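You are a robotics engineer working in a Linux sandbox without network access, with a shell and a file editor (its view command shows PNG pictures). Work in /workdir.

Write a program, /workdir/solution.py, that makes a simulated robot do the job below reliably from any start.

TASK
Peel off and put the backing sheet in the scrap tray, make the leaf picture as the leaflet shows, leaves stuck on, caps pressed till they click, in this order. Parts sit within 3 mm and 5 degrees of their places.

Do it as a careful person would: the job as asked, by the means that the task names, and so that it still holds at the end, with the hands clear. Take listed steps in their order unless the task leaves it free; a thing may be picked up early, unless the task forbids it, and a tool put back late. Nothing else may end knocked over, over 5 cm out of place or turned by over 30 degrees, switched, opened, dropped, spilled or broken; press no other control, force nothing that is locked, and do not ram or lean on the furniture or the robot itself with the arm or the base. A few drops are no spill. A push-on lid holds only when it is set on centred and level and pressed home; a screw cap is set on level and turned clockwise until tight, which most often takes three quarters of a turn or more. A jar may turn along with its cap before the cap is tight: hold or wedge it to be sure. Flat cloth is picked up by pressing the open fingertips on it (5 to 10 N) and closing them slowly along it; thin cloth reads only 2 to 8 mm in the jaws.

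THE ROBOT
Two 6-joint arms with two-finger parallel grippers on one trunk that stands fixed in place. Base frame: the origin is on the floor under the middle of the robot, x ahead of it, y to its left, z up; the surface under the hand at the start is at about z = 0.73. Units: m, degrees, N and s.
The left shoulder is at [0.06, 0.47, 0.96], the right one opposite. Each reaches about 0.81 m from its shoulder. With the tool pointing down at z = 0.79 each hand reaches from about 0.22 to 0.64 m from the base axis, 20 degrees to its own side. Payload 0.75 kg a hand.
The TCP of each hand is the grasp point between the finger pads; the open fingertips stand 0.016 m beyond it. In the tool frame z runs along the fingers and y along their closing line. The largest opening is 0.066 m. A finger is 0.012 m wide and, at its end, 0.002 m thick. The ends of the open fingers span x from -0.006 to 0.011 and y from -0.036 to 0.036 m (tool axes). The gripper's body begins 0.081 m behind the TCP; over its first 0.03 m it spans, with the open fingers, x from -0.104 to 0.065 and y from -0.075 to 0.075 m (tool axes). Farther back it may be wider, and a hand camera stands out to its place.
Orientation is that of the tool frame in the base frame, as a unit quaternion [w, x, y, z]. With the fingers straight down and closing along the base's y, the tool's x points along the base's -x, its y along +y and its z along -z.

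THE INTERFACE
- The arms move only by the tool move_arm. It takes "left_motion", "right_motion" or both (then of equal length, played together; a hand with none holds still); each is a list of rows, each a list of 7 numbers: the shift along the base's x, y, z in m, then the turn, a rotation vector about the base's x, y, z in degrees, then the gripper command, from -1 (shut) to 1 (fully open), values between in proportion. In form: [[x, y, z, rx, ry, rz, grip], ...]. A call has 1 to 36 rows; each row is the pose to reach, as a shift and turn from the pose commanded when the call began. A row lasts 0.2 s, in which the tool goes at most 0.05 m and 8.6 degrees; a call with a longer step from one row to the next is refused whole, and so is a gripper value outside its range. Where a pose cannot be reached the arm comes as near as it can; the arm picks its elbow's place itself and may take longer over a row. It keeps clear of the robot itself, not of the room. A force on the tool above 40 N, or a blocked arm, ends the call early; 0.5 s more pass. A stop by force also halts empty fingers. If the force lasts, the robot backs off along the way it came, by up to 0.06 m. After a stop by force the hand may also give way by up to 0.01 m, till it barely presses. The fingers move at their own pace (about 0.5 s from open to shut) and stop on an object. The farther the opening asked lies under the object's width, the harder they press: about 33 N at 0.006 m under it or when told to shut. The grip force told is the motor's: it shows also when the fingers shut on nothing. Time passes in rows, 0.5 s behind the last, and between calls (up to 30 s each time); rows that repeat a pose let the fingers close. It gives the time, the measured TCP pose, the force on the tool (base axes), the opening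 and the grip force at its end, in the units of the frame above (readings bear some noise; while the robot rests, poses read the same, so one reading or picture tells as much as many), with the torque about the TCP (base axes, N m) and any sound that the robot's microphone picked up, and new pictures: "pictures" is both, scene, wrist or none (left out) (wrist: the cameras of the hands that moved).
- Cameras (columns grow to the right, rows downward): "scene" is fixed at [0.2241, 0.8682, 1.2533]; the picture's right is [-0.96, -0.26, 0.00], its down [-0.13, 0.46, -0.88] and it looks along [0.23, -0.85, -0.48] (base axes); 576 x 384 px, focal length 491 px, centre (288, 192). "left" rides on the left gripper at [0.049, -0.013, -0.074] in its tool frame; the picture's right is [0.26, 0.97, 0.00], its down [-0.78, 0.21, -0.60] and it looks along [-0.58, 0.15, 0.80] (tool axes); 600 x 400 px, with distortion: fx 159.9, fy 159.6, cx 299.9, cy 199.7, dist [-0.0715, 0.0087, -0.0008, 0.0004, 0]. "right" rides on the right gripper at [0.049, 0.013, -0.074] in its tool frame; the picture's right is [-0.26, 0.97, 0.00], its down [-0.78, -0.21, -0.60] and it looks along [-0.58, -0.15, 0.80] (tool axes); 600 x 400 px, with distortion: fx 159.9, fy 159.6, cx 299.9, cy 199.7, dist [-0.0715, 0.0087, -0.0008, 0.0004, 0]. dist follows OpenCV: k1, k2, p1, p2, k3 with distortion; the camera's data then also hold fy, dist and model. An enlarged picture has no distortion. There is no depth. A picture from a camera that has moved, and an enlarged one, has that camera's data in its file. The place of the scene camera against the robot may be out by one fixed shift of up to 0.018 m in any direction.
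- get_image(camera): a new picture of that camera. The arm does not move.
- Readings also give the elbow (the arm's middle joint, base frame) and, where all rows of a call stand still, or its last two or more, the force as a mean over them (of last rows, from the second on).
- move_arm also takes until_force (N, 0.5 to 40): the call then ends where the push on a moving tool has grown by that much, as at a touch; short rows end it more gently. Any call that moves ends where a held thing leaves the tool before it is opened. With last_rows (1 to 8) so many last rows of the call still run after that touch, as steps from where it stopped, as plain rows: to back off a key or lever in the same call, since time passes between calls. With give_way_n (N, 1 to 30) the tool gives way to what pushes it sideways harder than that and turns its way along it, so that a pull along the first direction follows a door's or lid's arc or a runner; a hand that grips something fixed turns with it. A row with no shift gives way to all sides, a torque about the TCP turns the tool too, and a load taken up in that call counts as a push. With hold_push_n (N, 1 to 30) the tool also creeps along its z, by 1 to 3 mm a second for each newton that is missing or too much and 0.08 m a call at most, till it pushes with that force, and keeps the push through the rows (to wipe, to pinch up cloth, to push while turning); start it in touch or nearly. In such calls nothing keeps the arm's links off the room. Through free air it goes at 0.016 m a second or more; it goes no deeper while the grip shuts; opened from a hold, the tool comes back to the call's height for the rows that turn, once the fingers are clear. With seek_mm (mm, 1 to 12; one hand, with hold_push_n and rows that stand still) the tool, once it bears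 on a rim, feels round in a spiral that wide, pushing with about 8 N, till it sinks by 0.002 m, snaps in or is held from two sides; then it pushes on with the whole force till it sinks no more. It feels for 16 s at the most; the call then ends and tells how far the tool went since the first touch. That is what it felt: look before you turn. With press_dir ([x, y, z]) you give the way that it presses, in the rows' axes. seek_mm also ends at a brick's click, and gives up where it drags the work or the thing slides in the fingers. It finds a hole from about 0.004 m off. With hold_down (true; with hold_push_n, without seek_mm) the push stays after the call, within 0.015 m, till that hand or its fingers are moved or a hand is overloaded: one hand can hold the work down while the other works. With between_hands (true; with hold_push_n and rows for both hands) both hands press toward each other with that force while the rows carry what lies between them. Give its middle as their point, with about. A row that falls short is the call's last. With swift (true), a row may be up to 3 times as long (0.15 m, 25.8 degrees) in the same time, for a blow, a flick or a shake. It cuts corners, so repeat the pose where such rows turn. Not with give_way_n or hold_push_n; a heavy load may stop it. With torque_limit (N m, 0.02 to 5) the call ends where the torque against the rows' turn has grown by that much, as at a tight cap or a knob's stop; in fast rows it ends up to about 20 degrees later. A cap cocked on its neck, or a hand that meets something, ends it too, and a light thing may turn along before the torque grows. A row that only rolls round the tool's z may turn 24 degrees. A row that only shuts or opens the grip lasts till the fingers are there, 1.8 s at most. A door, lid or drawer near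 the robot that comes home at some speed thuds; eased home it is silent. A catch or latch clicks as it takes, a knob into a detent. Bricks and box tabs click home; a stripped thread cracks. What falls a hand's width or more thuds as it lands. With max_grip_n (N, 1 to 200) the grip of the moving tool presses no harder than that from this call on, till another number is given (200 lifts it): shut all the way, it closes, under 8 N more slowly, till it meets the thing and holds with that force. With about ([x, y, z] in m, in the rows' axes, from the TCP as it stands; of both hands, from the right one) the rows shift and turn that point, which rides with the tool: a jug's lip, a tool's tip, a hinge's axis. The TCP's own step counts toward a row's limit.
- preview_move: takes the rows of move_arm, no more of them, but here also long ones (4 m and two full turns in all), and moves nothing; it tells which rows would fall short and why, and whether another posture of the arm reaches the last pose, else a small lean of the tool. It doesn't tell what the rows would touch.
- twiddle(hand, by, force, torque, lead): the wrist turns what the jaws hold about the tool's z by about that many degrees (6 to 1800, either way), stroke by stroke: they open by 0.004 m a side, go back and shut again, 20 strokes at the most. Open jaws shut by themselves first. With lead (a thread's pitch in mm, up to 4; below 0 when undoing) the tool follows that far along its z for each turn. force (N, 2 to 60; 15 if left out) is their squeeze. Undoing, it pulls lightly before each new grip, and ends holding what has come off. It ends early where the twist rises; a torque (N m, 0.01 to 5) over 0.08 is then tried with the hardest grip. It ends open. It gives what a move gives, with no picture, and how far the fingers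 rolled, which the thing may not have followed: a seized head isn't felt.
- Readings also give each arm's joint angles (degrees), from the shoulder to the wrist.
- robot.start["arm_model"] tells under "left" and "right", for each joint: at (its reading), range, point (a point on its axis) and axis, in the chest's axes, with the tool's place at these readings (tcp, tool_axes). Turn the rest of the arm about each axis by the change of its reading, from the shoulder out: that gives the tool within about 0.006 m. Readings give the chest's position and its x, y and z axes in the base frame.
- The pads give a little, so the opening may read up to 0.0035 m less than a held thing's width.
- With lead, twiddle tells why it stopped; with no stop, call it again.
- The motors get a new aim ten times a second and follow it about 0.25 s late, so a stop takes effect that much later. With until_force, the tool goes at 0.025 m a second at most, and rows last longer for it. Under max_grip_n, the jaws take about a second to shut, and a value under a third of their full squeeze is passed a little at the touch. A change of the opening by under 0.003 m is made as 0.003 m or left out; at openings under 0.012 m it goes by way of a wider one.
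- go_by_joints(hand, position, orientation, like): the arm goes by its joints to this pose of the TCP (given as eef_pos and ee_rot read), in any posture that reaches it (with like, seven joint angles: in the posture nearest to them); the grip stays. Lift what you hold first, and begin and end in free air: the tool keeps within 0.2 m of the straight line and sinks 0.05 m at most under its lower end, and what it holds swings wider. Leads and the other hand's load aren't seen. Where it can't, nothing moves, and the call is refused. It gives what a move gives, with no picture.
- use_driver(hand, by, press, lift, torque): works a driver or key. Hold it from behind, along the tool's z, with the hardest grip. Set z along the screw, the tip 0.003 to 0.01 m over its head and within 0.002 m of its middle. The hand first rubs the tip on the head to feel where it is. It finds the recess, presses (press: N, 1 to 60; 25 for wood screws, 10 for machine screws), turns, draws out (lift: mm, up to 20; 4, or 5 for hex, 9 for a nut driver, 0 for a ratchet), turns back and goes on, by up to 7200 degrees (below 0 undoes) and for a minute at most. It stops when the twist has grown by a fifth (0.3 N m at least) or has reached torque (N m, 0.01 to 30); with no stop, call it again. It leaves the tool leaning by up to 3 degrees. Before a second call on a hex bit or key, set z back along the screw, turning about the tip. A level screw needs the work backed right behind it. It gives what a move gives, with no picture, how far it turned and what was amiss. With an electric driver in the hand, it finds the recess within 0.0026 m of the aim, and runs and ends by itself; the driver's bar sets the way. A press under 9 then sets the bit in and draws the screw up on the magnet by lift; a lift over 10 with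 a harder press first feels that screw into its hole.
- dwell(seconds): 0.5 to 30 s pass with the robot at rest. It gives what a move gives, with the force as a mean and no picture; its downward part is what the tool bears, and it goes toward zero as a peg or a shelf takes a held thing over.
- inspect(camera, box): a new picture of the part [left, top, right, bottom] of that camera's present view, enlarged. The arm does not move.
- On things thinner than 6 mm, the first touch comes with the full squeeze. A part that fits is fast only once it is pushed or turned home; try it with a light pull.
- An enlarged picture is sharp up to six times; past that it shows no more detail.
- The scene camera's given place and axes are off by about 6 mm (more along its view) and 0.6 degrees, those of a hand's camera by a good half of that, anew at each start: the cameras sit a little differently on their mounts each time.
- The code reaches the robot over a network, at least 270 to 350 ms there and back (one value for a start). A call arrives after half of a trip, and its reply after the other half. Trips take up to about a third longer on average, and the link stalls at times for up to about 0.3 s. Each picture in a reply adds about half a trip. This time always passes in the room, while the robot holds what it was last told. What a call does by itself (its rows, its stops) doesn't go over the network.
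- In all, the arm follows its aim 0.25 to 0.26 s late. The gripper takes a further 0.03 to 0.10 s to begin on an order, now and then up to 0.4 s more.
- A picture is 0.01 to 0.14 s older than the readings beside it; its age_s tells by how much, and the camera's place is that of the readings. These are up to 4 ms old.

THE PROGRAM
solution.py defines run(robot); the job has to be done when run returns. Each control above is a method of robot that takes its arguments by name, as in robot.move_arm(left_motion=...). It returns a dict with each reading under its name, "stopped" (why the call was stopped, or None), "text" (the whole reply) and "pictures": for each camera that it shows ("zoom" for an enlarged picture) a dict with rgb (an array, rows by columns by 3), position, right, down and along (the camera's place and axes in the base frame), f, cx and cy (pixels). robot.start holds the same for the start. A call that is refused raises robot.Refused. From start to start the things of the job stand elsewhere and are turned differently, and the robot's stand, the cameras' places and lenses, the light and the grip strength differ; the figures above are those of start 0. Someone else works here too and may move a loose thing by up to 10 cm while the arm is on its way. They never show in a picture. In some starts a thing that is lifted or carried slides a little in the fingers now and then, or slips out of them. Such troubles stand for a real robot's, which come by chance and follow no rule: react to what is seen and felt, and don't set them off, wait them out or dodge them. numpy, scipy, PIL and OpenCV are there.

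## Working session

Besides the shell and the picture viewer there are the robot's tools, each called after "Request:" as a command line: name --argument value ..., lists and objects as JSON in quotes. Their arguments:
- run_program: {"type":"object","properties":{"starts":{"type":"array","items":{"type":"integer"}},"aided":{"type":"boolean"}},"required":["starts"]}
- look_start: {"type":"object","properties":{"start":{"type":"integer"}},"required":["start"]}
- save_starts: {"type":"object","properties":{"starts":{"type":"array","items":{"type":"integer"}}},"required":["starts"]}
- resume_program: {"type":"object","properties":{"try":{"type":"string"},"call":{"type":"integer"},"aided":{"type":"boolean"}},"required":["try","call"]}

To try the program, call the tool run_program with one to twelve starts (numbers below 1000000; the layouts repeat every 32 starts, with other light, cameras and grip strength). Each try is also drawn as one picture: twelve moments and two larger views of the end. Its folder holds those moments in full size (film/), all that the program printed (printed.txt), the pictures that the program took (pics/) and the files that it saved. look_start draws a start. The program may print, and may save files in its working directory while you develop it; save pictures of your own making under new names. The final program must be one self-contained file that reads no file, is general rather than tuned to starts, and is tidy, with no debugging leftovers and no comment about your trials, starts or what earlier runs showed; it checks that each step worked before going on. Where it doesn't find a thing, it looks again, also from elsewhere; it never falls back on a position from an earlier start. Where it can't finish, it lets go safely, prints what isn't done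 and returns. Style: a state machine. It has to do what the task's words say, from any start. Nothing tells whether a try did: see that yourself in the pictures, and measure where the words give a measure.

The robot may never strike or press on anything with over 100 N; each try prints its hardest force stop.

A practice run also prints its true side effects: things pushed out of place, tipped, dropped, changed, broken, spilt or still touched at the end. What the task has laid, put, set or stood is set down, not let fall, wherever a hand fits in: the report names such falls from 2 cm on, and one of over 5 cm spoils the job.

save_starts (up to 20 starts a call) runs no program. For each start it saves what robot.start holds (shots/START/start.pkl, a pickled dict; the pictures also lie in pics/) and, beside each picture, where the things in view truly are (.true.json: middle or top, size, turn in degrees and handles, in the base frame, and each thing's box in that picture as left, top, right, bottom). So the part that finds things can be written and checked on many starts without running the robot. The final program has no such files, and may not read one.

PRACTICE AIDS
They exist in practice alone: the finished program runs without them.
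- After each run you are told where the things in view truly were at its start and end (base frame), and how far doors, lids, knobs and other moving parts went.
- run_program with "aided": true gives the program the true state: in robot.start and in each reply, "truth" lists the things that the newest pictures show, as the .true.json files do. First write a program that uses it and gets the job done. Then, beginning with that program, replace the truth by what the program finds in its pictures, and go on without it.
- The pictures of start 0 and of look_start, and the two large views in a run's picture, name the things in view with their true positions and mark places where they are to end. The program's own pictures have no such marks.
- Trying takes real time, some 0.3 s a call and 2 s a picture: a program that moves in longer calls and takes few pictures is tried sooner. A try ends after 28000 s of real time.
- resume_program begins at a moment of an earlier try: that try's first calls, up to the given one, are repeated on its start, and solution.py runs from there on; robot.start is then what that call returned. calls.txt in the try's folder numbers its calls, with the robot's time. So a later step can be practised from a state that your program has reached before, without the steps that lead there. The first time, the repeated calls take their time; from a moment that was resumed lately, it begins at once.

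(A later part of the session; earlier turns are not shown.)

View /tmp/m.png

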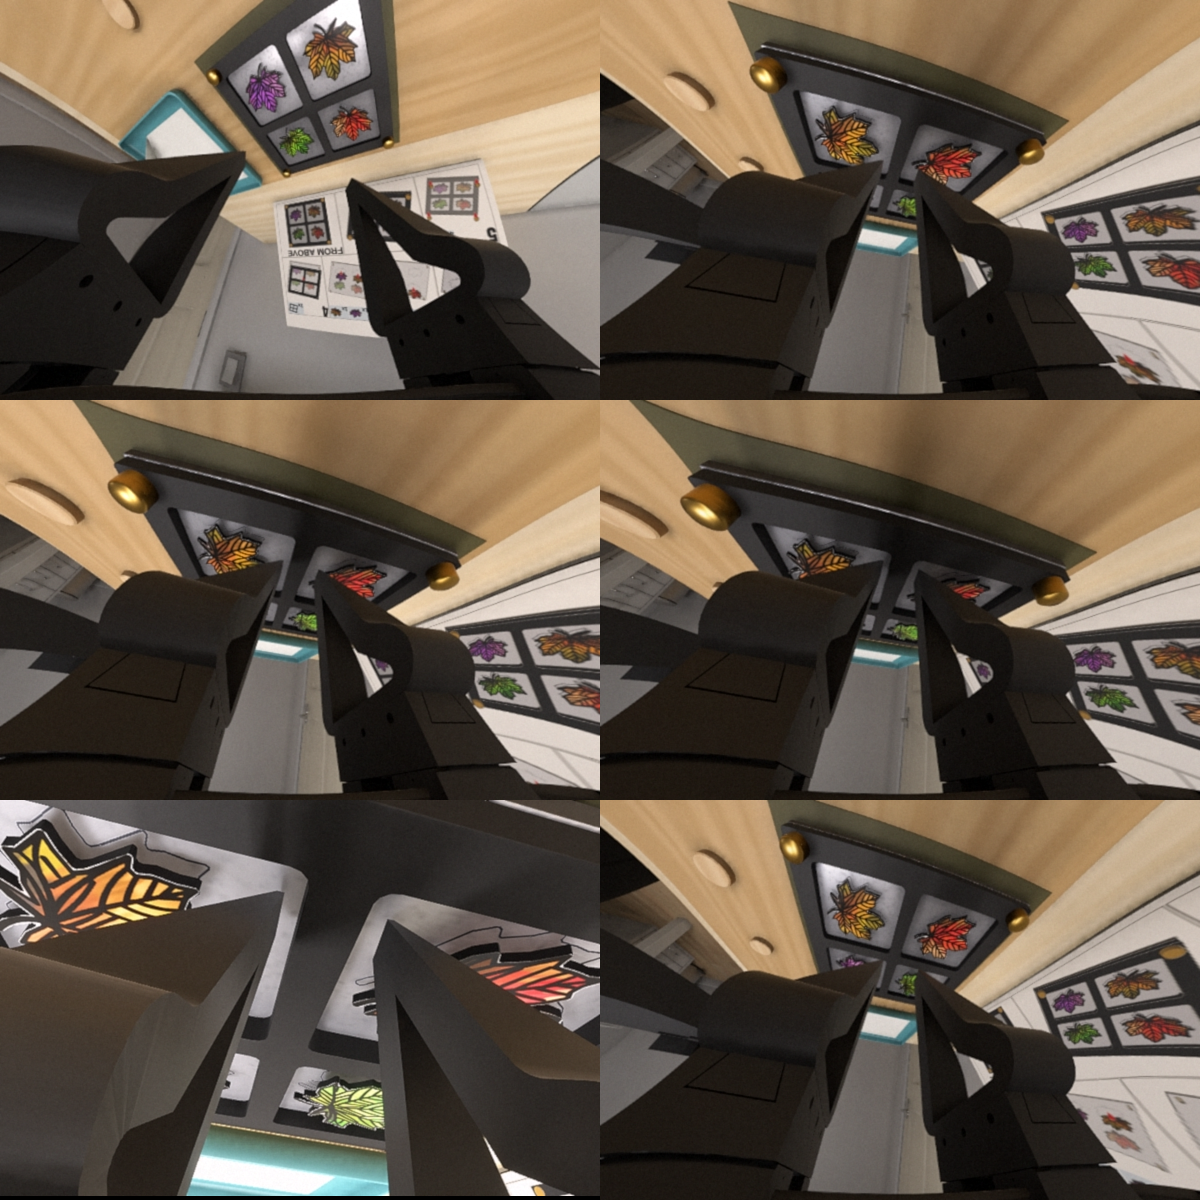

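Request:
run_program --starts '[224,225,226,227,228,229,230,231,232,233,234,235]' --aided false

```text
start 224: the program ran to its end; ended at 1053 s after 784 calls; force stops 0; side effects: none; picture: runs/058_start224/film.png
truly, at the start (base frame, m): backing sheet middle [0.56, 0.072, 0.761], turned -90.0 degrees; scrap tray top [0.56, -0.173, 0.743], turned -90.0 degrees; inked leaf middle [0.39, 0.117, 0.75], turned -102.0 degrees; inked leaf middle [0.39, 0.207, 0.75], turned -75.0 degrees; inked leaf middle [0.39, -0.063, 0.75], turned -82.0 degrees; inked leaf middle [0.39, 0.027, 0.75], turned -110.0 degrees; window frame middle [0.56, 0.322, 0.743], turned -88.0 degrees; corner cap middle [0.423, 0.286, 0.745], turned -113.0 degrees; corner cap middle [0.312, 0.375, 0.736], turned 9.0 degrees; corner cap middle [0.39, -0.188, 0.745], turned -23.0 degrees; corner cap middle [0.334, -0.277, 0.745], turned 160.0 degrees; scrap tray middle [0.56, -0.173, 0.749], turned -90.0 degrees; picture work board middle [0.5, 0.072, 0.738], turned -90.0 degrees; foil panel middle [0.56, 0.072, 0.751], turned -90.0 degrees
truly, at the end (base frame, m): backing sheet middle [0.558, -0.176, 0.758], turned -89.0 degrees; scrap tray top [0.56, -0.173, 0.743], turned -90.0 degrees; inked leaf middle [0.602, 0.113, 0.749], turned -65.0 degrees; inked leaf middle [0.602, 0.03, 0.749], turned -115.0 degrees; inked leaf middle [0.52, 0.113, 0.749], turned -50.0 degrees; inked leaf middle [0.519, 0.032, 0.749], turned -125.0 degrees; window frame middle [0.561, 0.072, 0.75], turned -90.0 degrees; corner cap middle [0.644, 0.155, 0.76], turned -168.0 degrees; corner cap middle [0.478, 0.155, 0.76], turned -13.0 degrees; corner cap middle [0.477, -0.011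, 0.76], turned 39.0 degrees; corner cap middle [0.643, -0.011, 0.76], turned -163.0 degrees; leaf pane middle [0.602, 0.546, 0.739], turned 144.0 degrees; scrap tray middle [0.56, -0.173, 0.749], turned -90.0 degrees
Setback: the right hand doesn't get where it should
The leaf picture is finished.

start 225: the program ran to its end; ended at 1031 s after 790 calls; force stops 0; side effects: none; picture: runs/058_start225/film.png
truly, at the start (base frame, m): backing sheet middle [0.51, 0.022, 0.761], turned -90.0 degrees; scrap tray top [0.51, -0.223, 0.743], turned -90.0 degrees; inked leaf middle [0.34, 0.067, 0.75], turned -102.0 degrees; inked leaf middle [0.34, 0.157, 0.75], turned -75.0 degrees; inked leaf middle [0.34, -0.113, 0.75], turned -82.0 degrees; inked leaf middle [0.34, -0.023, 0.75], turned -110.0 degrees; window frame middle [0.51, 0.272, 0.743], turned -88.0 degrees; corner cap middle [0.296, 0.395, 0.736], turned 39.0 degrees; corner cap middle [0.282, 0.346, 0.745], turned 40.0 degrees; corner cap middle [0.282, -0.037, 0.745], turned -29.0 degrees; corner cap middle [0.386, -0.296, 0.745], turned 148.0 degrees; scrap tray middle [0.51, -0.223, 0.749], turned -90.0 degrees; picture work board middle [0.45, 0.022, 0.738], turned -90.0 degrees; foil panel middle [0.51, 0.022, 0.751], turned -90.0 degrees; leaf picture leaflet middle [0.759, -0.03, 0.863], turned -96.0 degrees
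truly, at the end (base frame, m): backing sheet middle [0.509, -0.224, 0.758], turned -89.0 degrees; scrap tray top [0.51, -0.223, 0.743], turned -90.0 degrees; inked leaf middle [0.551, 0.062, 0.749], turned -65.0 degrees; inked leaf middle [0.549, -0.019, 0.749], turned -116.0 degrees; inked leaf middle [0.469, 0.064, 0.749], turned -50.0 degrees; inked leaf middle [0.467, -0.018, 0.749], turned -126.0 degrees; window frame middle [0.51, 0.022, 0.75], turned -90.0 degrees; corner cap middle [0.593, 0.105, 0.76], turned -80.0 degrees; corner cap middle [0.427, 0.106, 0.76], turned 21.0 degrees; corner cap middle [0.426, -0.06, 0.76], turned -26.0 degrees; corner cap middle [0.592, -0.061, 0.76], turned -98.0 degrees; leaf pane middle [0.551, 0.497, 0.739], turned 144.0 degrees; scrap tray middle [0.51, -0.223, 0.749], turned -90.0 degrees; leaf pane middle [0.671, 0.512, 0.74], turned 86.0 degrees
Setback: the purple leaf lies off its place
Setback: the cap isn't where it was
The leaf picture is finished.

start 226: the program ran to its end; ended at 1082 s after 812 calls; force stops 0; side effects: none; picture: runs/058_start226/film.png
truly, at the start (base frame, m): backing sheet middle [0.56, 0.072, 0.761], turned -90.0 degrees; scrap tray top [0.56, -0.173, 0.743], turned -90.0 degrees; inked leaf middle [0.39, 0.117, 0.75], turned -102.0 degrees; inked leaf middle [0.39, 0.207, 0.75], turned -75.0 degrees; inked leaf middle [0.39, -0.063, 0.75], turned -82.0 degrees; inked leaf middle [0.39, 0.027, 0.75], turned -110.0 degrees; window frame middle [0.56, 0.322, 0.743], turned -88.0 degrees; corner cap middle [0.363, 0.292, 0.745], turned -104.0 degrees; corner cap middle [0.373, 0.41, 0.745], turned 92.0 degrees; corner cap middle [0.377, -0.257, 0.745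], turned 76.0 degrees; corner cap middle [0.473, -0.299, 0.736], turned -132.0 degrees; picture work board middle [0.5, 0.072, 0.738], turned -90.0 degrees; foil panel middle [0.56, 0.072, 0.751], turned -90.0 degrees; scrap tray middle [0.56, -0.173, 0.749], turned -90.0 degrees; leaf pane middle [0.496, 0.558, 0.739], turned 0.0 degrees; leaf pane middle [0.602, 0.546, 0.739], turned 144.0 degrees
truly, at the end (base frame, m): backing sheet middle [0.559, -0.175, 0.758], turned -91.0 degrees; scrap tray top [0.56, -0.173, 0.743], turned -90.0 degrees; inked leaf middle [0.6, 0.112, 0.749], turned -65.0 degrees; inked leaf middle [0.599, 0.032, 0.749], turned -115.0 degrees; inked leaf middle [0.517, 0.112, 0.749], turned -50.0 degrees; inked leaf middle [0.518, 0.031, 0.749], turned -125.0 degrees; window frame middle [0.56, 0.073, 0.75], turned -90.0 degrees; corner cap middle [0.476, 0.154, 0.76], turned -112.0 degrees; corner cap middle [0.643, -0.011, 0.76], turned 90.0 degrees; corner cap middle [0.477, -0.012, 0.76], turned 148.0 degrees; corner cap middle [0.642, 0.155, 0.76], turned -132.0 degrees; leaf pane middle [0.496, 0.558, 0.739], turned 0.0 degrees; leaf pane middle [0.494, 0.642, 0.739], turned -94.0 degrees; leaf pane middle [0.602, 0.546, 0.739], turned 144.0 degrees; leaf pane middle [0.595, 0.624, 0.739], turned 38.0 degrees
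Setback: the cap isn't where it was
Setback: the left hand doesn't get where it should
The leaf picture is finished.

start 227: the program ran to its end; ended at 969 s after 702 calls; force stops 0; side effects: none; picture: runs/058_start227/film.png
truly, at the start (base frame, m): backing sheet middle [0.56, 0.122, 0.761], turned -90.0 degrees; scrap tray top [0.56, -0.123, 0.743], turned -90.0 degrees; inked leaf middle [0.39, 0.167, 0.75], turned -102.0 degrees; inked leaf middle [0.39, 0.257, 0.75], turned -75.0 degrees; inked leaf middle [0.39, -0.013, 0.75], turned -82.0 degrees; inked leaf middle [0.39, 0.077, 0.75], turned -110.0 degrees; window frame middle [0.56, 0.372, 0.743], turned -88.0 degrees; corner cap middle [0.369, 0.362, 0.745], turned -157.0 degrees; corner cap middle [0.316, 0.242, 0.736], turned 105.0 degrees; corner cap middle [0.36, -0.163, 0.745], turned 176.0 degrees; corner cap middle [0.391, -0.088, 0.745], turned 12.0 degrees; picture work board middle [0.5, 0.122, 0.738], turned -90.0 degrees; foil panel middle [0.56, 0.122, 0.751], turned -90.0 degrees; scrap tray middle [0.56, -0.123, 0.749], turned -90.0 degrees
truly, at the end (base frame, m): backing sheet middle [0.557, -0.127, 0.758], turned -90.0 degrees; scrap tray top [0.56, -0.123, 0.743], turned -90.0 degrees; inked leaf middle [0.599, 0.162, 0.749], turned -66.0 degrees; inked leaf middle [0.6, 0.08, 0.749], turned -116.0 degrees; inked leaf middle [0.519, 0.162, 0.749], turned -50.0 degrees; inked leaf middle [0.518, 0.08, 0.749], turned -125.0 degrees; window frame middle [0.56, 0.121, 0.75], turned -90.0 degrees; corner cap middle [0.477, 0.204, 0.76], turned -171.0 degrees; corner cap middle [0.643, 0.204, 0.76], turned 83.0 degrees; corner cap middle [0.476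, 0.038, 0.76], turned -92.0 degrees; corner cap middle [0.642, 0.038, 0.76], turned -1.0 degrees; leaf pane middle [0.496, 0.608, 0.739], turned 0.0 degrees; leaf pane middle [0.494, 0.692, 0.739], turned -94.0 degrees; leaf pane middle [0.602, 0.596, 0.739], turned 144.0 degrees
The leaf picture is finished.

start 228: the program ran to its end; ended at 1288 s after 913 calls; force stops 0; side effects: none; picture: runs/058_start228/film.png
truly, at the start (base frame, m): backing sheet middle [0.51, 0.072, 0.761], turned -90.0 degrees; scrap tray top [0.51, -0.173, 0.743], turned -90.0 degrees; inked leaf middle [0.34, 0.117, 0.75], turned -102.0 degrees; inked leaf middle [0.34, 0.207, 0.75], turned -75.0 degrees; inked leaf middle [0.34, -0.063, 0.75], turned -82.0 degrees; inked leaf middle [0.34, 0.027, 0.75], turned -110.0 degrees; window frame middle [0.51, 0.322, 0.743], turned -88.0 degrees; corner cap middle [0.368, 0.451, 0.736], turned 170.0 degrees; corner cap middle [0.261, 0.036, 0.736], turned -138.0 degrees; corner cap middle [0.29, -0.169, 0.745], turned -153.0 degrees; corner cap middle [0.263, -0.034, 0.737], turned 96.0 degrees; picture work board middle [0.45, 0.072, 0.738], turned -90.0 degrees; foil panel middle [0.51, 0.072, 0.751], turned -90.0 degrees; scrap tray middle [0.51, -0.173, 0.749], turned -90.0 degrees
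truly, at the end (base frame, m): backing sheet middle [0.509, -0.175, 0.758], turned -90.0 degrees; scrap tray top [0.51, -0.173, 0.743], turned -90.0 degrees; inked leaf middle [0.55, 0.114, 0.749], turned -65.0 degrees; inked leaf middle [0.551, 0.032, 0.749], turned -115.0 degrees; inked leaf middle [0.468, 0.114, 0.749], turned -51.0 degrees; inked leaf middle [0.469, 0.031, 0.749], turned -124.0 degrees; window frame middle [0.51, 0.073, 0.75], turned -90.0 degrees; corner cap middle [0.426, 0.155, 0.76], turned -16.0 degrees; corner cap middle [0.592, 0.156, 0.76], turned -50.0 degrees; corner cap middle [0.593, -0.01, 0.76], turned -68.0 degrees; corner cap middle [0.427, -0.011, 0.76], turned -93.0 degrees; leaf pane middle [0.446, 0.558, 0.739], turned 0.0 degrees; leaf pane middle [0.444, 0.642, 0.739], turned -94.0 degrees; leaf pane middle [0.552, 0.546, 0.739], turned 144.0 degrees; scrap tray middle [0.51, -0.173, 0.749], turned -90.0 degrees; leaf pane middle [0.545, 0.624, 0.739], turned 38.0 degrees
Setback: the left hand doesn't get where it should
The leaf picture is finished.

start 229: the program ran to its end; ended at 1003 s after 773 calls; force stops 0; side effects: none; picture: runs/058_start229/film.png
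truly, at the start (base frame, m): backing sheet middle [0.51, 0.022, 0.761], turned -90.0 degrees; scrap tray top [0.51, -0.223, 0.743], turned -90.0 degrees; inked leaf middle [0.34, 0.067, 0.75], turned -102.0 degrees; inked leaf middle [0.34, 0.157, 0.75], turned -75.0 degrees; inked leaf middle [0.34, -0.113, 0.75], turned -82.0 degrees; inked leaf middle [0.34, -0.023, 0.75], turned -110.0 degrees; window frame middle [0.51, 0.272, 0.743], turned -88.0 degrees; corner cap middle [0.315, 0.363, 0.745], turned -166.0 degrees; corner cap middle [0.279, 0.134, 0.745], turned 58.0 degrees; corner cap middle [0.289, -0.213, 0.745], turned 159.0 degrees; corner cap middle [0.286, -0.334, 0.745], turned 2.0 degrees; picture work board middle [0.45, 0.022, 0.738], turned -90.0 degrees; scrap tray middle [0.51, -0.223, 0.749], turned -90.0 degrees; foil panel middle [0.51, 0.022, 0.751], turned -90.0 degrees
truly, at the end (base frame, m): backing sheet middle [0.508, -0.225, 0.758], turned -90.0 degrees; scrap tray top [0.51, -0.223, 0.743], turned -90.0 degrees; inked leaf middle [0.551, 0.061, 0.749], turned -65.0 degrees; inked leaf middle [0.549, -0.018, 0.749], turned -116.0 degrees; inked leaf middle [0.469, 0.063, 0.749], turned -50.0 degrees; inked leaf middle [0.467, -0.019, 0.749], turned -125.0 degrees; window frame middle [0.509, 0.021, 0.75], turned -90.0 degrees; corner cap middle [0.593, 0.104, 0.76], turned 110.0 degrees; corner cap middle [0.427, 0.104, 0.76], turned 54.0 degrees; corner cap middle [0.426, -0.062, 0.76], turned 165.0 degrees; corner cap middle [0.592, -0.062, 0.76], turned -53.0 degrees; scrap tray middle [0.51, -0.223, 0.749], turned -90.0 degrees; leaf pane middle [0.551, 0.497, 0.739], turned 144.0 degrees; leaf pane middle [0.545,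 0.574, 0.739], turned 38.0 degrees
The leaf picture is finished.

start 230: the program ran to its end; ended at 1107 s after 830 calls; force stops 0; side effects: none; picture: runs/058_start230/film.png
truly, at the start (base frame, m): backing sheet middle [0.51, 0.022, 0.761], turned -90.0 degrees; scrap tray top [0.51, -0.223, 0.743], turned -90.0 degrees; inked leaf middle [0.34, 0.067, 0.75], turned -102.0 degrees; inked leaf middle [0.34, 0.157, 0.75], turned -75.0 degrees; inked leaf middle [0.34, -0.113, 0.75], turned -82.0 degrees; inked leaf middle [0.34, -0.023, 0.75], turned -110.0 degrees; window frame middle [0.51, 0.272, 0.743], turned -88.0 degrees; corner cap middle [0.334, 0.213, 0.745], turned -77.0 degrees; corner cap middle [0.261, 0.114, 0.737], turned 83.0 degrees; corner cap middle [0.262, -0.044, 0.736], turned 180.0 degrees; corner cap middle [0.287, -0.221, 0.745], turned 76.0 degrees; picture work board middle [0.45, 0.022, 0.738], turned -90.0 degrees; foil panel middle [0.51, 0.022, 0.751], turned -90.0 degrees; scrap tray middle [0.51, -0.223, 0.749], turned -90.0 degrees
truly, at the end (base frame, m): backing sheet middle [0.509, -0.224, 0.758], turned -90.0 degrees; scrap tray top [0.51, -0.223, 0.743], turned -90.0 degrees; inked leaf middle [0.551, 0.064, 0.749], turned -65.0 degrees; inked leaf middle [0.551, -0.016, 0.749], turned -115.0 degrees; inked leaf middle [0.47, 0.064, 0.749], turned -51.0 degrees; inked leaf middle [0.47, -0.017, 0.749], turned -125.0 degrees; window frame middle [0.51, 0.023, 0.75], turned -90.0 degrees; corner cap middle [0.428, 0.107, 0.76], turned -72.0 degrees; corner cap middle [0.594, 0.106, 0.76], turned 76.0 degrees; corner cap middle [0.594, -0.06, 0.76], turned 84.0 degrees; corner cap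 middle [0.428, -0.059, 0.76], turned 25.0 degrees; leaf pane middle [0.446, 0.508, 0.739], turned 0.0 degrees; leaf pane middle [0.444, 0.592, 0.739], turned -94.0 degrees; leaf pane middle [0.552, 0.496, 0.739], turned 144.0 degrees; leaf pane middle [0.545, 0.574, 0.739], turned 38.0 degrees; scrap tray middle [0.51, -0.223, 0.749], turned -90.0 degrees
Setback: the green leaf lies off its place
Setback: the left hand doesn't get where it should
The leaf picture is finished.

start 231: the program ran to its end; ended at 983 s after 724 calls; force stops 0; side effects: none; picture: runs/058_start231/film.png
truly, at the start (base frame, m): backing sheet middle [0.51, 0.022, 0.761], turned -90.0 degrees; scrap tray top [0.51, -0.223, 0.743], turned -90.0 degrees; inked leaf middle [0.34, 0.067, 0.75], turned -102.0 degrees; inked leaf middle [0.34, 0.157, 0.75], turned -75.0 degrees; inked leaf middle [0.34, -0.113, 0.75], turned -82.0 degrees; inked leaf middle [0.34, -0.023, 0.75], turned -110.0 degrees; window frame middle [0.51, 0.272, 0.743], turned -88.0 degrees; corner cap middle [0.315, 0.395, 0.736], turned -39.0 degrees; corner cap middle [0.334, 0.357, 0.745], turned -173.0 degrees; corner cap middle [0.304, -0.311, 0.745], turned -128.0 degrees; corner cap middle [0.305, -0.232, 0.745], turned 47.0 degrees; picture work board middle [0.45, 0.022, 0.738], turned -90.0 degrees; foil panel middle [0.51, 0.022, 0.751], turned -90.0 degrees; scrap tray middle [0.51, -0.223, 0.749], turned -90.0 degrees
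truly, at the end (base frame, m): backing sheet middle [0.509, -0.224, 0.758], turned -90.0 degrees; scrap tray top [0.51, -0.223, 0.743], turned -90.0 degrees; inked leaf middle [0.552, 0.064, 0.749], turned -65.0 degrees; inked leaf middle [0.55, -0.018, 0.749], turned -115.0 degrees; inked leaf middle [0.468, 0.063, 0.749], turned -51.0 degrees; inked leaf middle [0.468, -0.018, 0.749], turned -125.0 degrees; window frame middle [0.51, 0.023, 0.75], turned -90.0 degrees; corner cap middle [0.593, 0.105, 0.76], turned 11.0 degrees; corner cap middle [0.427, 0.106, 0.76], turned 167.0 degrees; corner cap middle [0.592, -0.061, 0.76], turned -48.0 degrees; corner cap middle [0.426, -0.06, 0.76], turned 46.0 degrees; leaf pane middle [0.446, 0.508, 0.739], turned 0.0 degrees; leaf pane middle [0.444, 0.592, 0.739], turned -94.0 degrees; leaf pane middle [0.552, 0.496, 0.739], turned 144.0 degrees; leaf pane middle [0.545, 0.574, 0.739], turned 38.0 degrees; scrap tray middle [0.51, -0.223, 0.749], turned -90.0 degrees
The leaf picture is finished.

start 232: the program ran to its end; ended at 1010 s after 756 calls; force stops 0; side effects: none; picture: runs/058_start232/film.png
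truly, at the start (base frame, m): backing sheet middle [0.56, -0.028, 0.761], turned -90.0 degrees; scrap tray top [0.56, -0.273, 0.743], turned -90.0 degrees; inked leaf middle [0.39, 0.017, 0.75], turned -102.0 degrees; inked leaf middle [0.39, 0.107, 0.75], turned -75.0 degrees; inked leaf middle [0.39, -0.163, 0.75], turned -82.0 degrees; inked leaf middle [0.39, -0.073, 0.75], turned -110.0 degrees; window frame middle [0.56, 0.222, 0.743], turned -88.0 degrees; corner cap middle [0.381, 0.303, 0.745], turned -126.0 degrees; corner cap middle [0.437, 0.324, 0.745], turned -47.0 degrees; corner cap middle [0.406, -0.378, 0.745], turned 117.0 degrees; corner cap middle [0.33, 0.006, 0.745], turned -22.0 degrees; picture work board middle [0.5, -0.028, 0.738], turned -90.0 degrees; foil panel middle [0.56, -0.028, 0.751], turned -90.0 degrees; scrap tray middle [0.56, -0.273, 0.749], turned -90.0 degrees
truly, at the end (base frame, m): backing sheet middle [0.558, -0.275, 0.758], turned -90.0 degrees; scrap tray top [0.56, -0.273, 0.743], turned -90.0 degrees; inked leaf middle [0.601, 0.012, 0.749], turned -64.0 degrees; inked leaf middle [0.599, -0.069, 0.749], turned -115.0 degrees; inked leaf middle [0.517, 0.012, 0.749], turned -50.0 degrees; inked leaf middle [0.519, -0.068, 0.749], turned -125.0 degrees; window frame middle [0.561, -0.027, 0.75], turned -90.0 degrees; corner cap middle [0.477, 0.055, 0.76], turned -129.0 degrees; corner cap middle [0.643, 0.055, 0.76], turned -141.0 degrees; corner cap middle [0.477, -0.111, 0.76], turned 146.0 degrees; corner cap middle [0.643, -0.111, 0.76], turned -31.0 degrees; leaf pane middle [0.496, 0.458, 0.739], turned 0.0 degrees; leaf pane middle [0.494, 0.542, 0.739], turned -94.0 degrees; scrap tray middle [0.56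, -0.273, 0.749], turned -90.0 degrees; leaf pane middle [0.602, 0.446, 0.739], turned 144.0 degrees; leaf pane middle [0.595, 0.524, 0.739], turned 38.0 degrees
The leaf picture is finished.

start 233: the program ran to its end; ended at 927 s after 700 calls; force stops 0; side effects: none; picture: runs/058_start233/film.png
truly, at the start (base frame, m): backing sheet middle [0.56, -0.028, 0.761], turned -90.0 degrees; scrap tray top [0.56, -0.273, 0.743], turned -90.0 degrees; inked leaf middle [0.39, 0.017, 0.75], turned -102.0 degrees; inked leaf middle [0.39, 0.107, 0.75], turned -75.0 degrees; inked leaf middle [0.39, -0.163, 0.75], turned -82.0 degrees; inked leaf middle [0.39, -0.073, 0.75], turned -110.0 degrees; window frame middle [0.56, 0.222, 0.743], turned -88.0 degrees; corner cap middle [0.358, 0.221, 0.745], turned -122.0 degrees; corner cap middle [0.311, 0.138, 0.736], turned 102.0 degrees; corner cap middle [0.385, -0.369, 0.745], turned 124.0 degrees; corner cap middle [0.342, -0.308, 0.745], turned 18.0 degrees; picture work board middle [0.5, -0.028, 0.738], turned -90.0 degrees; scrap tray middle [0.56, -0.273, 0.749], turned -90.0 degrees; foil panel middle [0.56, -0.028, 0.751], turned -90.0 degrees
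truly, at the end (base frame, m): backing sheet middle [0.558, -0.275, 0.758], turned -91.0 degrees; scrap tray top [0.56, -0.273, 0.743], turned -90.0 degrees; inked leaf middle [0.6, 0.011, 0.749], turned -65.0 degrees; inked leaf middle [0.599, -0.069, 0.749], turned -115.0 degrees; inked leaf middle [0.518, 0.012, 0.749], turned -50.0 degrees; inked leaf middle [0.519, -0.069, 0.749], turned -125.0 degrees; window frame middle [0.56, -0.029, 0.75], turned -91.0 degrees; corner cap middle [0.643, 0.054, 0.76], turned 162.0 degrees; corner cap middle [0.477, 0.055, 0.76], turned 62.0 degrees; corner cap middle [0.642, -0.112, 0.76], turned -122.0 degrees; corner cap middle [0.476, -0.111, 0.76], turned -27.0 degrees; leaf pane middle [0.496, 0.458, 0.739], turned 0.0 degrees; leaf pane middle [0.494, 0.542, 0.739], turned -94.0 degrees; scrap tray middle [0.56, -0.273, 0.749], turned -90.0 degrees; leaf pane middle [0.602, 0.446, 0.739], turned 144.0 degrees; leaf pane middle [0.595, 0.524, 0.739], turned 38.0 degrees
The leaf picture is finished.

start 234: the program ran to its end; ended at 1355 s after 984 calls; force stops 0; side effects: none; picture: runs/058_start234/film.png
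truly, at the start (base frame, m): backing sheet middle [0.61, 0.072, 0.761], turned -90.0 degrees; scrap tray top [0.61, -0.173, 0.743], turned -90.0 degrees; inked leaf middle [0.44, 0.117, 0.75], turned -102.0 degrees; inked leaf middle [0.44, 0.207, 0.75], turned -75.0 degrees; inked leaf middle [0.44, -0.063, 0.75], turned -82.0 degrees; inked leaf middle [0.44, 0.027, 0.75], turned -110.0 degrees; window frame middle [0.62, 0.332, 0.743], turned -177.0 degrees; corner cap middle [0.452, 0.389, 0.745], turned 22.0 degrees; corner cap middle [0.36, 0.102, 0.736], turned -4.0 degrees; corner cap middle [0.391, -0.247, 0.745], turned -68.0 degrees; corner cap middle [0.45, -0.157, 0.745], turned -111.0 degrees; picture work board middle [0.55, 0.072, 0.738], turned -90.0 degrees; foil panel middle [0.61, 0.072, 0.751], turned -90.0 degrees
truly, at the end (base frame, m): backing sheet middle [0.608, -0.177, 0.758], turned -90.0 degrees; scrap tray top [0.61, -0.173, 0.743], turned -90.0 degrees; inked leaf middle [0.651, 0.112, 0.749], turned -65.0 degrees; inked leaf middle [0.651, 0.03, 0.749], turned -117.0 degrees; inked leaf middle [0.568, 0.112, 0.749], turned -51.0 degrees; inked leaf middle [0.568, 0.031, 0.749], turned -125.0 degrees; window frame middle [0.609, 0.072, 0.75], turned -180.0 degrees; corner cap middle [0.527, -0.012, 0.76], turned 52.0 degrees; corner cap middle [0.527, 0.154, 0.76], turned -23.0 degrees; corner cap middle [0.693, 0.154, 0.76], turned -52.0 degrees; corner cap middle [0.693, -0.012, 0.76], turned -93.0 degrees; leaf pane middle [0.546, 0.559, 0.739], turned 0.0 degrees; leaf pane middle [0.543, 0.642, 0.739], turned -94.0 degrees
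Setback: the panel doesn't show where it was
Setback: the panel doesn't show where it was
The leaf picture is finished.

start 235: the program ran to its end; ended at 916 s after 669 calls; force stops 0; side effects: none; picture: runs/058_start235/film.png
truly, at the start (base frame, m): backing sheet middle [0.46, 0.122, 0.761], turned -90.0 degrees; scrap tray top [0.46, -0.123, 0.743], turned -90.0 degrees; inked leaf middle [0.29, 0.167, 0.75], turned -102.0 degrees; inked leaf middle [0.29, 0.257, 0.75], turned -75.0 degrees; inked leaf middle [0.29, -0.013, 0.75], turned -82.0 degrees; inked leaf middle [0.29, 0.077, 0.75], turned -110.0 degrees; window frame middle [0.46, 0.372, 0.743], turned -88.0 degrees; corner cap middle [0.299, 0.362, 0.745], turned -139.0 degrees; corner cap middle [0.284, 0.322, 0.745], turned 150.0 degrees; corner cap middle [0.226, 0.123, 0.745], turned -169.0 degrees; corner cap middle [0.267, -0.125, 0.745], turned 145.0 degrees; leaf pane middle [0.396, 0.608, 0.739], turned 0.0 degrees; picture work board middle [0.4, 0.122, 0.738], turned -90.0 degrees; scrap tray middle [0.46, -0.123, 0.749], turned -90.0 degrees; leaf pane middle [0.501, 0.597, 0.739], turned 144.0 degrees; foil panel middle [0.46, 0.122, 0.751], turned -90.0 degrees
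truly, at the end (base frame, m): backing sheet middle [0.457, -0.124, 0.758], turned -90.0 degrees; scrap tray top [0.46, -0.123, 0.743], turned -90.0 degrees; inked leaf middle [0.501, 0.164, 0.749], turned -65.0 degrees; inked leaf middle [0.501, 0.082, 0.749], turned -115.0 degrees; inked leaf middle [0.418, 0.164, 0.749], turned -50.0 degrees; inked leaf middle [0.418, 0.083, 0.749], turned -125.0 degrees; window frame middle [0.46, 0.123, 0.75], turned -90.0 degrees; corner cap middle [0.543, 0.04, 0.76], turned -147.0 degrees; corner cap middle [0.377, 0.206, 0.76], turned 141.0 degrees; corner cap middle [0.543, 0.206, 0.76], turned -96.0 degrees; corner cap middle [0.377, 0.04, 0.76], turned 146.0 degrees; leaf pane middle [0.396, 0.608, 0.739], turned 0.0 degrees; leaf pane middle [0.501, 0.597, 0.739], turned 144.0 degrees; leaf pane middle [0.393, 0.692, 0.739], turned -94.0 degrees; leaf pane middle [0.494, 0.674, 0.739], turned 38.0 degrees; picture work board middle [0.4, 0.122, 0.738], turned -90.0 degrees
The leaf picture is finished.
```

```bash
cd /workdir && sed -n 1,60p solution.py && cat src/i_job.py
```

```text
"""Makes the leaf picture: backing sheet to the tray, four leaves, the frame and four corner caps.

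The hand cameras do all the seeing. Models of the parts are fitted to the edges in their pictures, together
with the errors of the arm that carries the camera, in a frame that is tied to the mat on the work board."""

from collections import Counter, namedtuple
from enum import Enum, auto
from functools import partial
from itertools import permutations, product

import cv2
import numpy as np
from scipy.ndimage import gaussian_filter, gaussian_filter1d, maximum_filter, uniform_filter
from scipy.optimize import linprog
from scipy.spatial.transform import Rotation

MM = 0.001
DEG = np.pi / 180
AHEAD, LEFT, UP = np.eye(3)


class Setback(Exception):
    """A step didn't work."""


# ---------------------------------------------------------------- geometry

def turn(vector):
    """Rotation matrices of rotation vectors (radians)."""
    return Rotation.from_rotvec(np.reshape(vector, (-1, 3))).as_matrix().reshape(*np.shape(vector), 3)


def turn_of(matrix):
    return Rotation.from_matrix(matrix).as_rotvec()


def times(amounts, vector):
    return np.asarray(amounts, float)[..., None] * vector


def turned(matrix, vector):
    return np.einsum("...ij,...j->...i", matrix, vector)


def length(v):
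    return np.linalg.norm(v, axis=-1)


def unit(v):
    return times(1 / np.maximum(length(v), 1e-12), v)


def wrap(angle, period=2 * np.pi):
    return (angle + period / 2) % period - period / 2


def bearing(v):
    return np.arctan2(v[..., 1], v[..., 0])


# ---------------------------------------------------------------- the job

PATIENCE = 11


class State(Enum):
    SURVEY = auto()
    PEEL = auto()
    LEAVES = auto()
    FRAME = auto()
    CAPS = auto()
    CENTRE = auto()
    CHECK = auto()
    END = auto()


class Job:
    """The state machine. Each state does one piece of work, checks it, and names the next state."""

    def __init__(self, robot):
        self.worker = Worker(robot)
        self.scene, self.planner = self.worker.scene, self.worker.planner
        self.state, self.tries = State.SURVEY, Counter()
        self.peeled, self.capped, self.faults = False, {}, ["final check"]

    def run(self):
        steps = {State.SURVEY: self.survey, State.PEEL: self.peel, State.LEAVES: self.lay_leaf,
                 State.FRAME: self.lay_frame, State.CAPS: self.press_cap, State.CENTRE: self.centre_panel,
                 State.CHECK: self.check}
        while self.state is not State.END:
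            try:
                self.state = steps[self.state]()
            except Setback as setback:
                print(f"Setback: {setback}")
                self.state = self.recover()
        self.safely(self.worker.park)
        print(f"Not done: {', '.join(self.left_to_do())}." if self.left_to_do() else "The leaf picture is finished.")

    def recover(self):
        """Backs off and tries again, now and then after a new look at everything. In the end it tidies up."""
        stage = (self.state, len(self.left_to_do()))
        self.tries[stage] += 1
        self.safely(self.worker.back_off)
        if self.tries[stage] <= PATIENCE:
            return State.SURVEY if self.tries[stage] % 4 == 0 else self.state
        if self.state is State.CHECK or not self.scene.frame.base:
            return State.END
        return State.CHECK if self.state is State.CENTRE else State.CENTRE

    @staticmethod
    def safely(action):
        for _ in range(3):
            try:
                return action()
            except Setback as setback:
                print(f"Setback: {setback}")

    def left_to_do(self):
        scene = self.scene
        parts = [scene.sheet] * (not self.peeled) + scene.loose([*scene.leaves, scene.frame, *scene.caps])
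        return [part.name for part in parts] + self.faults

    def survey(self):
        worker, scene = self.worker, self.scene
        large, leaves, caps = map(scene.loose, ([scene.tray, scene.frame], scene.leaves, scene.caps))
        for part in large + leaves + caps:
            scene.forget(part)
        for hand in worker.hands:
            hand.located = False
        worker.use(worker.right)
        for part in large:
            scene.find(worker.right, part, worker.right.wide, scene.mat.pose.p, 0.36)
        worker.sweep(large + leaves + caps, worker.regions(NEAR_REGIONS))
        for part in large + leaves:
            worker.require(part)
        return State.PEEL

    def peel(self):
        worker, scene, planner = self.worker, self.scene, self.planner
        sheet, tray = scene.sheet, scene.tray
        if self.peeled:
            return State.LEAVES
        worker.require(tray)
        worker.require(sheet)
        prising = partial(self._tab_costs, least=min(15 + 5 * self.tries[sheet], 30) * DEG)
        if sheet.base:
            worker.slide(planner.best_slide([lambda panels: prising(panels).min(-1), *self._layings()]))
        costs = prising(sheet.pose)
        worker.pick(sheet, Way(worker.right, sheet.holds[costs.argmin()], sheet.pose, None, costs.min()))
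        self.tries[sheet] += 1
        hand = worker.hand
        scene.loosen_panel(0.003, 2 * DEG)
        hand.move(hand.pose.raised(0.026 + sheet.droop))
        floor = Pose.flat(tray.pose.p - UP * tray.depth, wrap(tray.pose.yaw, tray.symmetry))
        tool = floor @ sheet.holds[self._tab_costs(floor).argmin()]
        hand.move(tool.raised(0.03 + sheet.droop))
        if not sheet.bluer_beside(scene.look(hand)[0]) or tray.match < 0.2:
            scene.forget(tray)
            raise Setback("the tray doesn't show under the backing sheet")
        hand.move(tool.raised(0.006 + sheet.droop))
        worker.sink(tool.raised(0.003), 2 * DEG)
        for gap in (0.004, 0.008, 0.012):
            hand.open_to(gap)
        worker.let_go()
        sheet.pose = floor
        wide = worker.view(floor.p, 0.24, 15 * DEG)[0]
        seen = all(scene.find(worker.hand, part, wide, floor.p, 0.15) for part in (tray, sheet))
        if not seen or not tray.contains(sheet.pose(CORNERS * sheet.half)).all():
            raise Setback("the backing sheet isn't in the tray")
        sheet.pose = sheet.nearest_to(floor)
        self.peeled = True
        return State.LEAVES

    def _tab_costs(self, poses, least=0.0):
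        """The costs of the holds that lean at least this far off the tab. The tray stands by the right hand."""
        sheet = self.scene.sheet
        strain = self.worker.right.strain(poses[..., None] @ sheet.holds)
        return Planner.cost(sheet, strain, 0) + IMPOSSIBLE * (sheet.leans - sheet.leans[0] < least - 1e-6)

    def lay_leaf(self):
        worker, scene, planner = self.worker, self.scene, self.planner
        leaves = scene.loose(scene.leaves)
        if not leaves:
            return State.FRAME
        leaf = leaves[0]
        worker.require(leaf)
        worker.slide(planner.best_slide(self._layings()))
        worker.set_down(worker.fetch(leaf, scene.panel, leaf.place))
        self.tries[leaf] += 1
        self._check_leaf(leaf)
        self._stick(leaf)
        self._check_leaf(leaf)
        leaf.put(leaf.pose, leaf.spread, scene.panel)
        return State.LEAVES

    def _layings(self):
        scene = self.scene
        return [partial(self.planner.laying, part) for part in scene.loose([*scene.leaves, scene.frame])
                if part in scene.known]

    def misplacement(self, part):
        """How far the part is from its place, as a share of the 3 mm and 5 degrees allowed."""
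        place = (self.scene.mat if part is self.scene.panel else self.scene.panel).pose @ part.place
        miss = part.nearest_to(place) - place
        return max(length(miss[:2]) / 0.003, length(miss[3:]) / (5 * DEG))

    def _check_leaf(self, leaf):
        scene = self.scene
        scene.note(leaf, leaf.pose.levelled(scene.panel.top + leaf.thick), lying(0.0015, 3 * DEG))
        self.worker.look_at_panel(leaf.surroundings())
        if leaf.match < 0.3:
            scene.forget(leaf)
            raise Setback(f"the {leaf.name} doesn't show at its place")
        if self.misplacement(leaf) > min(0.4 + 0.12 * self.tries[leaf], 0.9):
            raise Setback(f"the {leaf.name} lies off its place")

    def _stick(self, leaf):
        """Presses the leaf onto the glue with the shut fingertips."""
        hand = self.worker.hand
        hand.open_to(0)
        top = pads_at(leaf.pose.p, heading_of(hand.pose), tilt_of(hand.pose), 0.0001)
        hand.move(top.raised(0.005))
        hand.settle(top.raised(0.003), across=0.002, height=0.0015, angle=3 * DEG)
        hand.press(top.raised(-0.0005), FINGER_TIP, 12)
        hand.link.call("dwell", seconds=1.5)
        hand.relax()
        hand.move(top.raised(0.025))
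        hand.open_to(OPENING)

    def lay_frame(self):
        worker, scene, frame = self.worker, self.scene, self.scene.frame
        if frame.base:
            return State.CAPS
        worker.require(frame)
        worker.slide(self.planner.best_slide(self._layings()))
        target = worker.fetch(frame, scene.panel, frame.place)
        hand = worker.hand
        worker.look_at_held(target)
        hand.move(worker.over(target, Pin.height + 0.005))
        worker.thread(target, Pin.height)
        worker.let_go()
        hand.open_to(OPENING)
        scene.note(frame, target.pose, spread_of(0.001, 1 * DEG), scene.panel)
        scene.look(hand, frame.surroundings())
        miss = frame.pose - target.pose
        if frame.match < 0.35 or np.abs(miss[:3]).max() > 0.0025 or length(miss[3:]) > 2 * DEG:
            scene.forget(frame)
            frame.put(frame.pose, spread_of())
            raise Setback("the frame doesn't sit on the panel")
        frame.put(frame.pose.levelled(target.pose.p[2]), lying(0.0004, 0.3 * DEG), scene.panel)
        return State.CAPS

    def press_cap(self):
        worker, scene, planner = self.worker, self.scene, self.planner
        if not scene.loose(scene.caps):
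            return State.CENTRE
        if not any(cap in scene.known for cap in scene.loose(scene.caps)):
            worker.require(scene.loose(scene.caps)[0])
        caps = [cap for cap in scene.loose(scene.caps) if cap in scene.known]
        for cap in caps:
            if cap.pose.lean > 15 * DEG:
                self.tries[cap] += 1
                if self.tries[cap] > PATIENCE:
                    raise Setback("a cap won't stand upright")
                worker.shift(cap, planner.righting(cap))
                return State.CAPS
        cap, pin, slide = planner.next_cap(caps, [pin for pin in scene.pins if pin not in self.capped])
        worker.slide(slide)
        target = worker.fetch(cap, pin, pin.seat)
        hand, depth = worker.hand, Pin.height - Frame.thick
        hand.move(worker.over(target, depth + 0.005).shifted(0.012 * along(heading_of(hand.pose))))
        worker.look_at_panel(pin.surroundings(0.012))
        hand.move(worker.over(target, depth + 0.005))
        clicks = worker.link.clicks
        seated = worker.thread(target, depth)
        for force in (18, 26, 33):
            if worker.link.clicks == clicks and hand.miss(seated, hand.hold.p)[2] < 0.0027:
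                hand.press(seated, hand.hold.p, force)
        if worker.link.clicks == clicks:
            raise Setback("the cap doesn't click")
        scene.loosen_panel(0.002, 1 * DEG)
        worker.let_go()
        scene.note(cap, target.pose, lying(0.0003, 0), scene.panel)
        self.capped[pin] = cap
        worker.look_at_panel(cap.surroundings(0.012))
        return State.CAPS

    def centre_panel(self):
        """Slides the finished picture back to the middle of the mat."""
        worker, scene = self.worker, self.scene
        middle = scene.mat.pose @ scene.panel.place
        worker.view(scene.mat.pose.p, 0.24, 20 * DEG, scene.mat.surroundings())
        miss = scene.panel.pose(CORNERS * PIN_AT) - middle(CORNERS * PIN_AT)
        if length(miss).max() < 0.0013 + 0.0003 * self.tries[scene.panel] or self.tries[scene.panel] > 4:
            return State.CHECK
        worker.slide(self.planner.best_slide([partial(self.planner.drag, scene.frame, goal=middle)]))
        worker.drag(scene.frame, middle, exactly=True)
        self.tries[scene.panel] += 1
        return State.CENTRE

    def check(self):
        """Measures the finished picture; what lies under the pressed caps can only be reported."""
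        scene = self.scene
        self.worker.look_at_panel(scene.panel.surroundings())
        self.faults = [f"{part.name} at its place" for part in (scene.panel, *scene.leaves, scene.frame)
                       if self.misplacement(part) > 1]
        return State.END


def run(robot):
    Job(robot).run()
```

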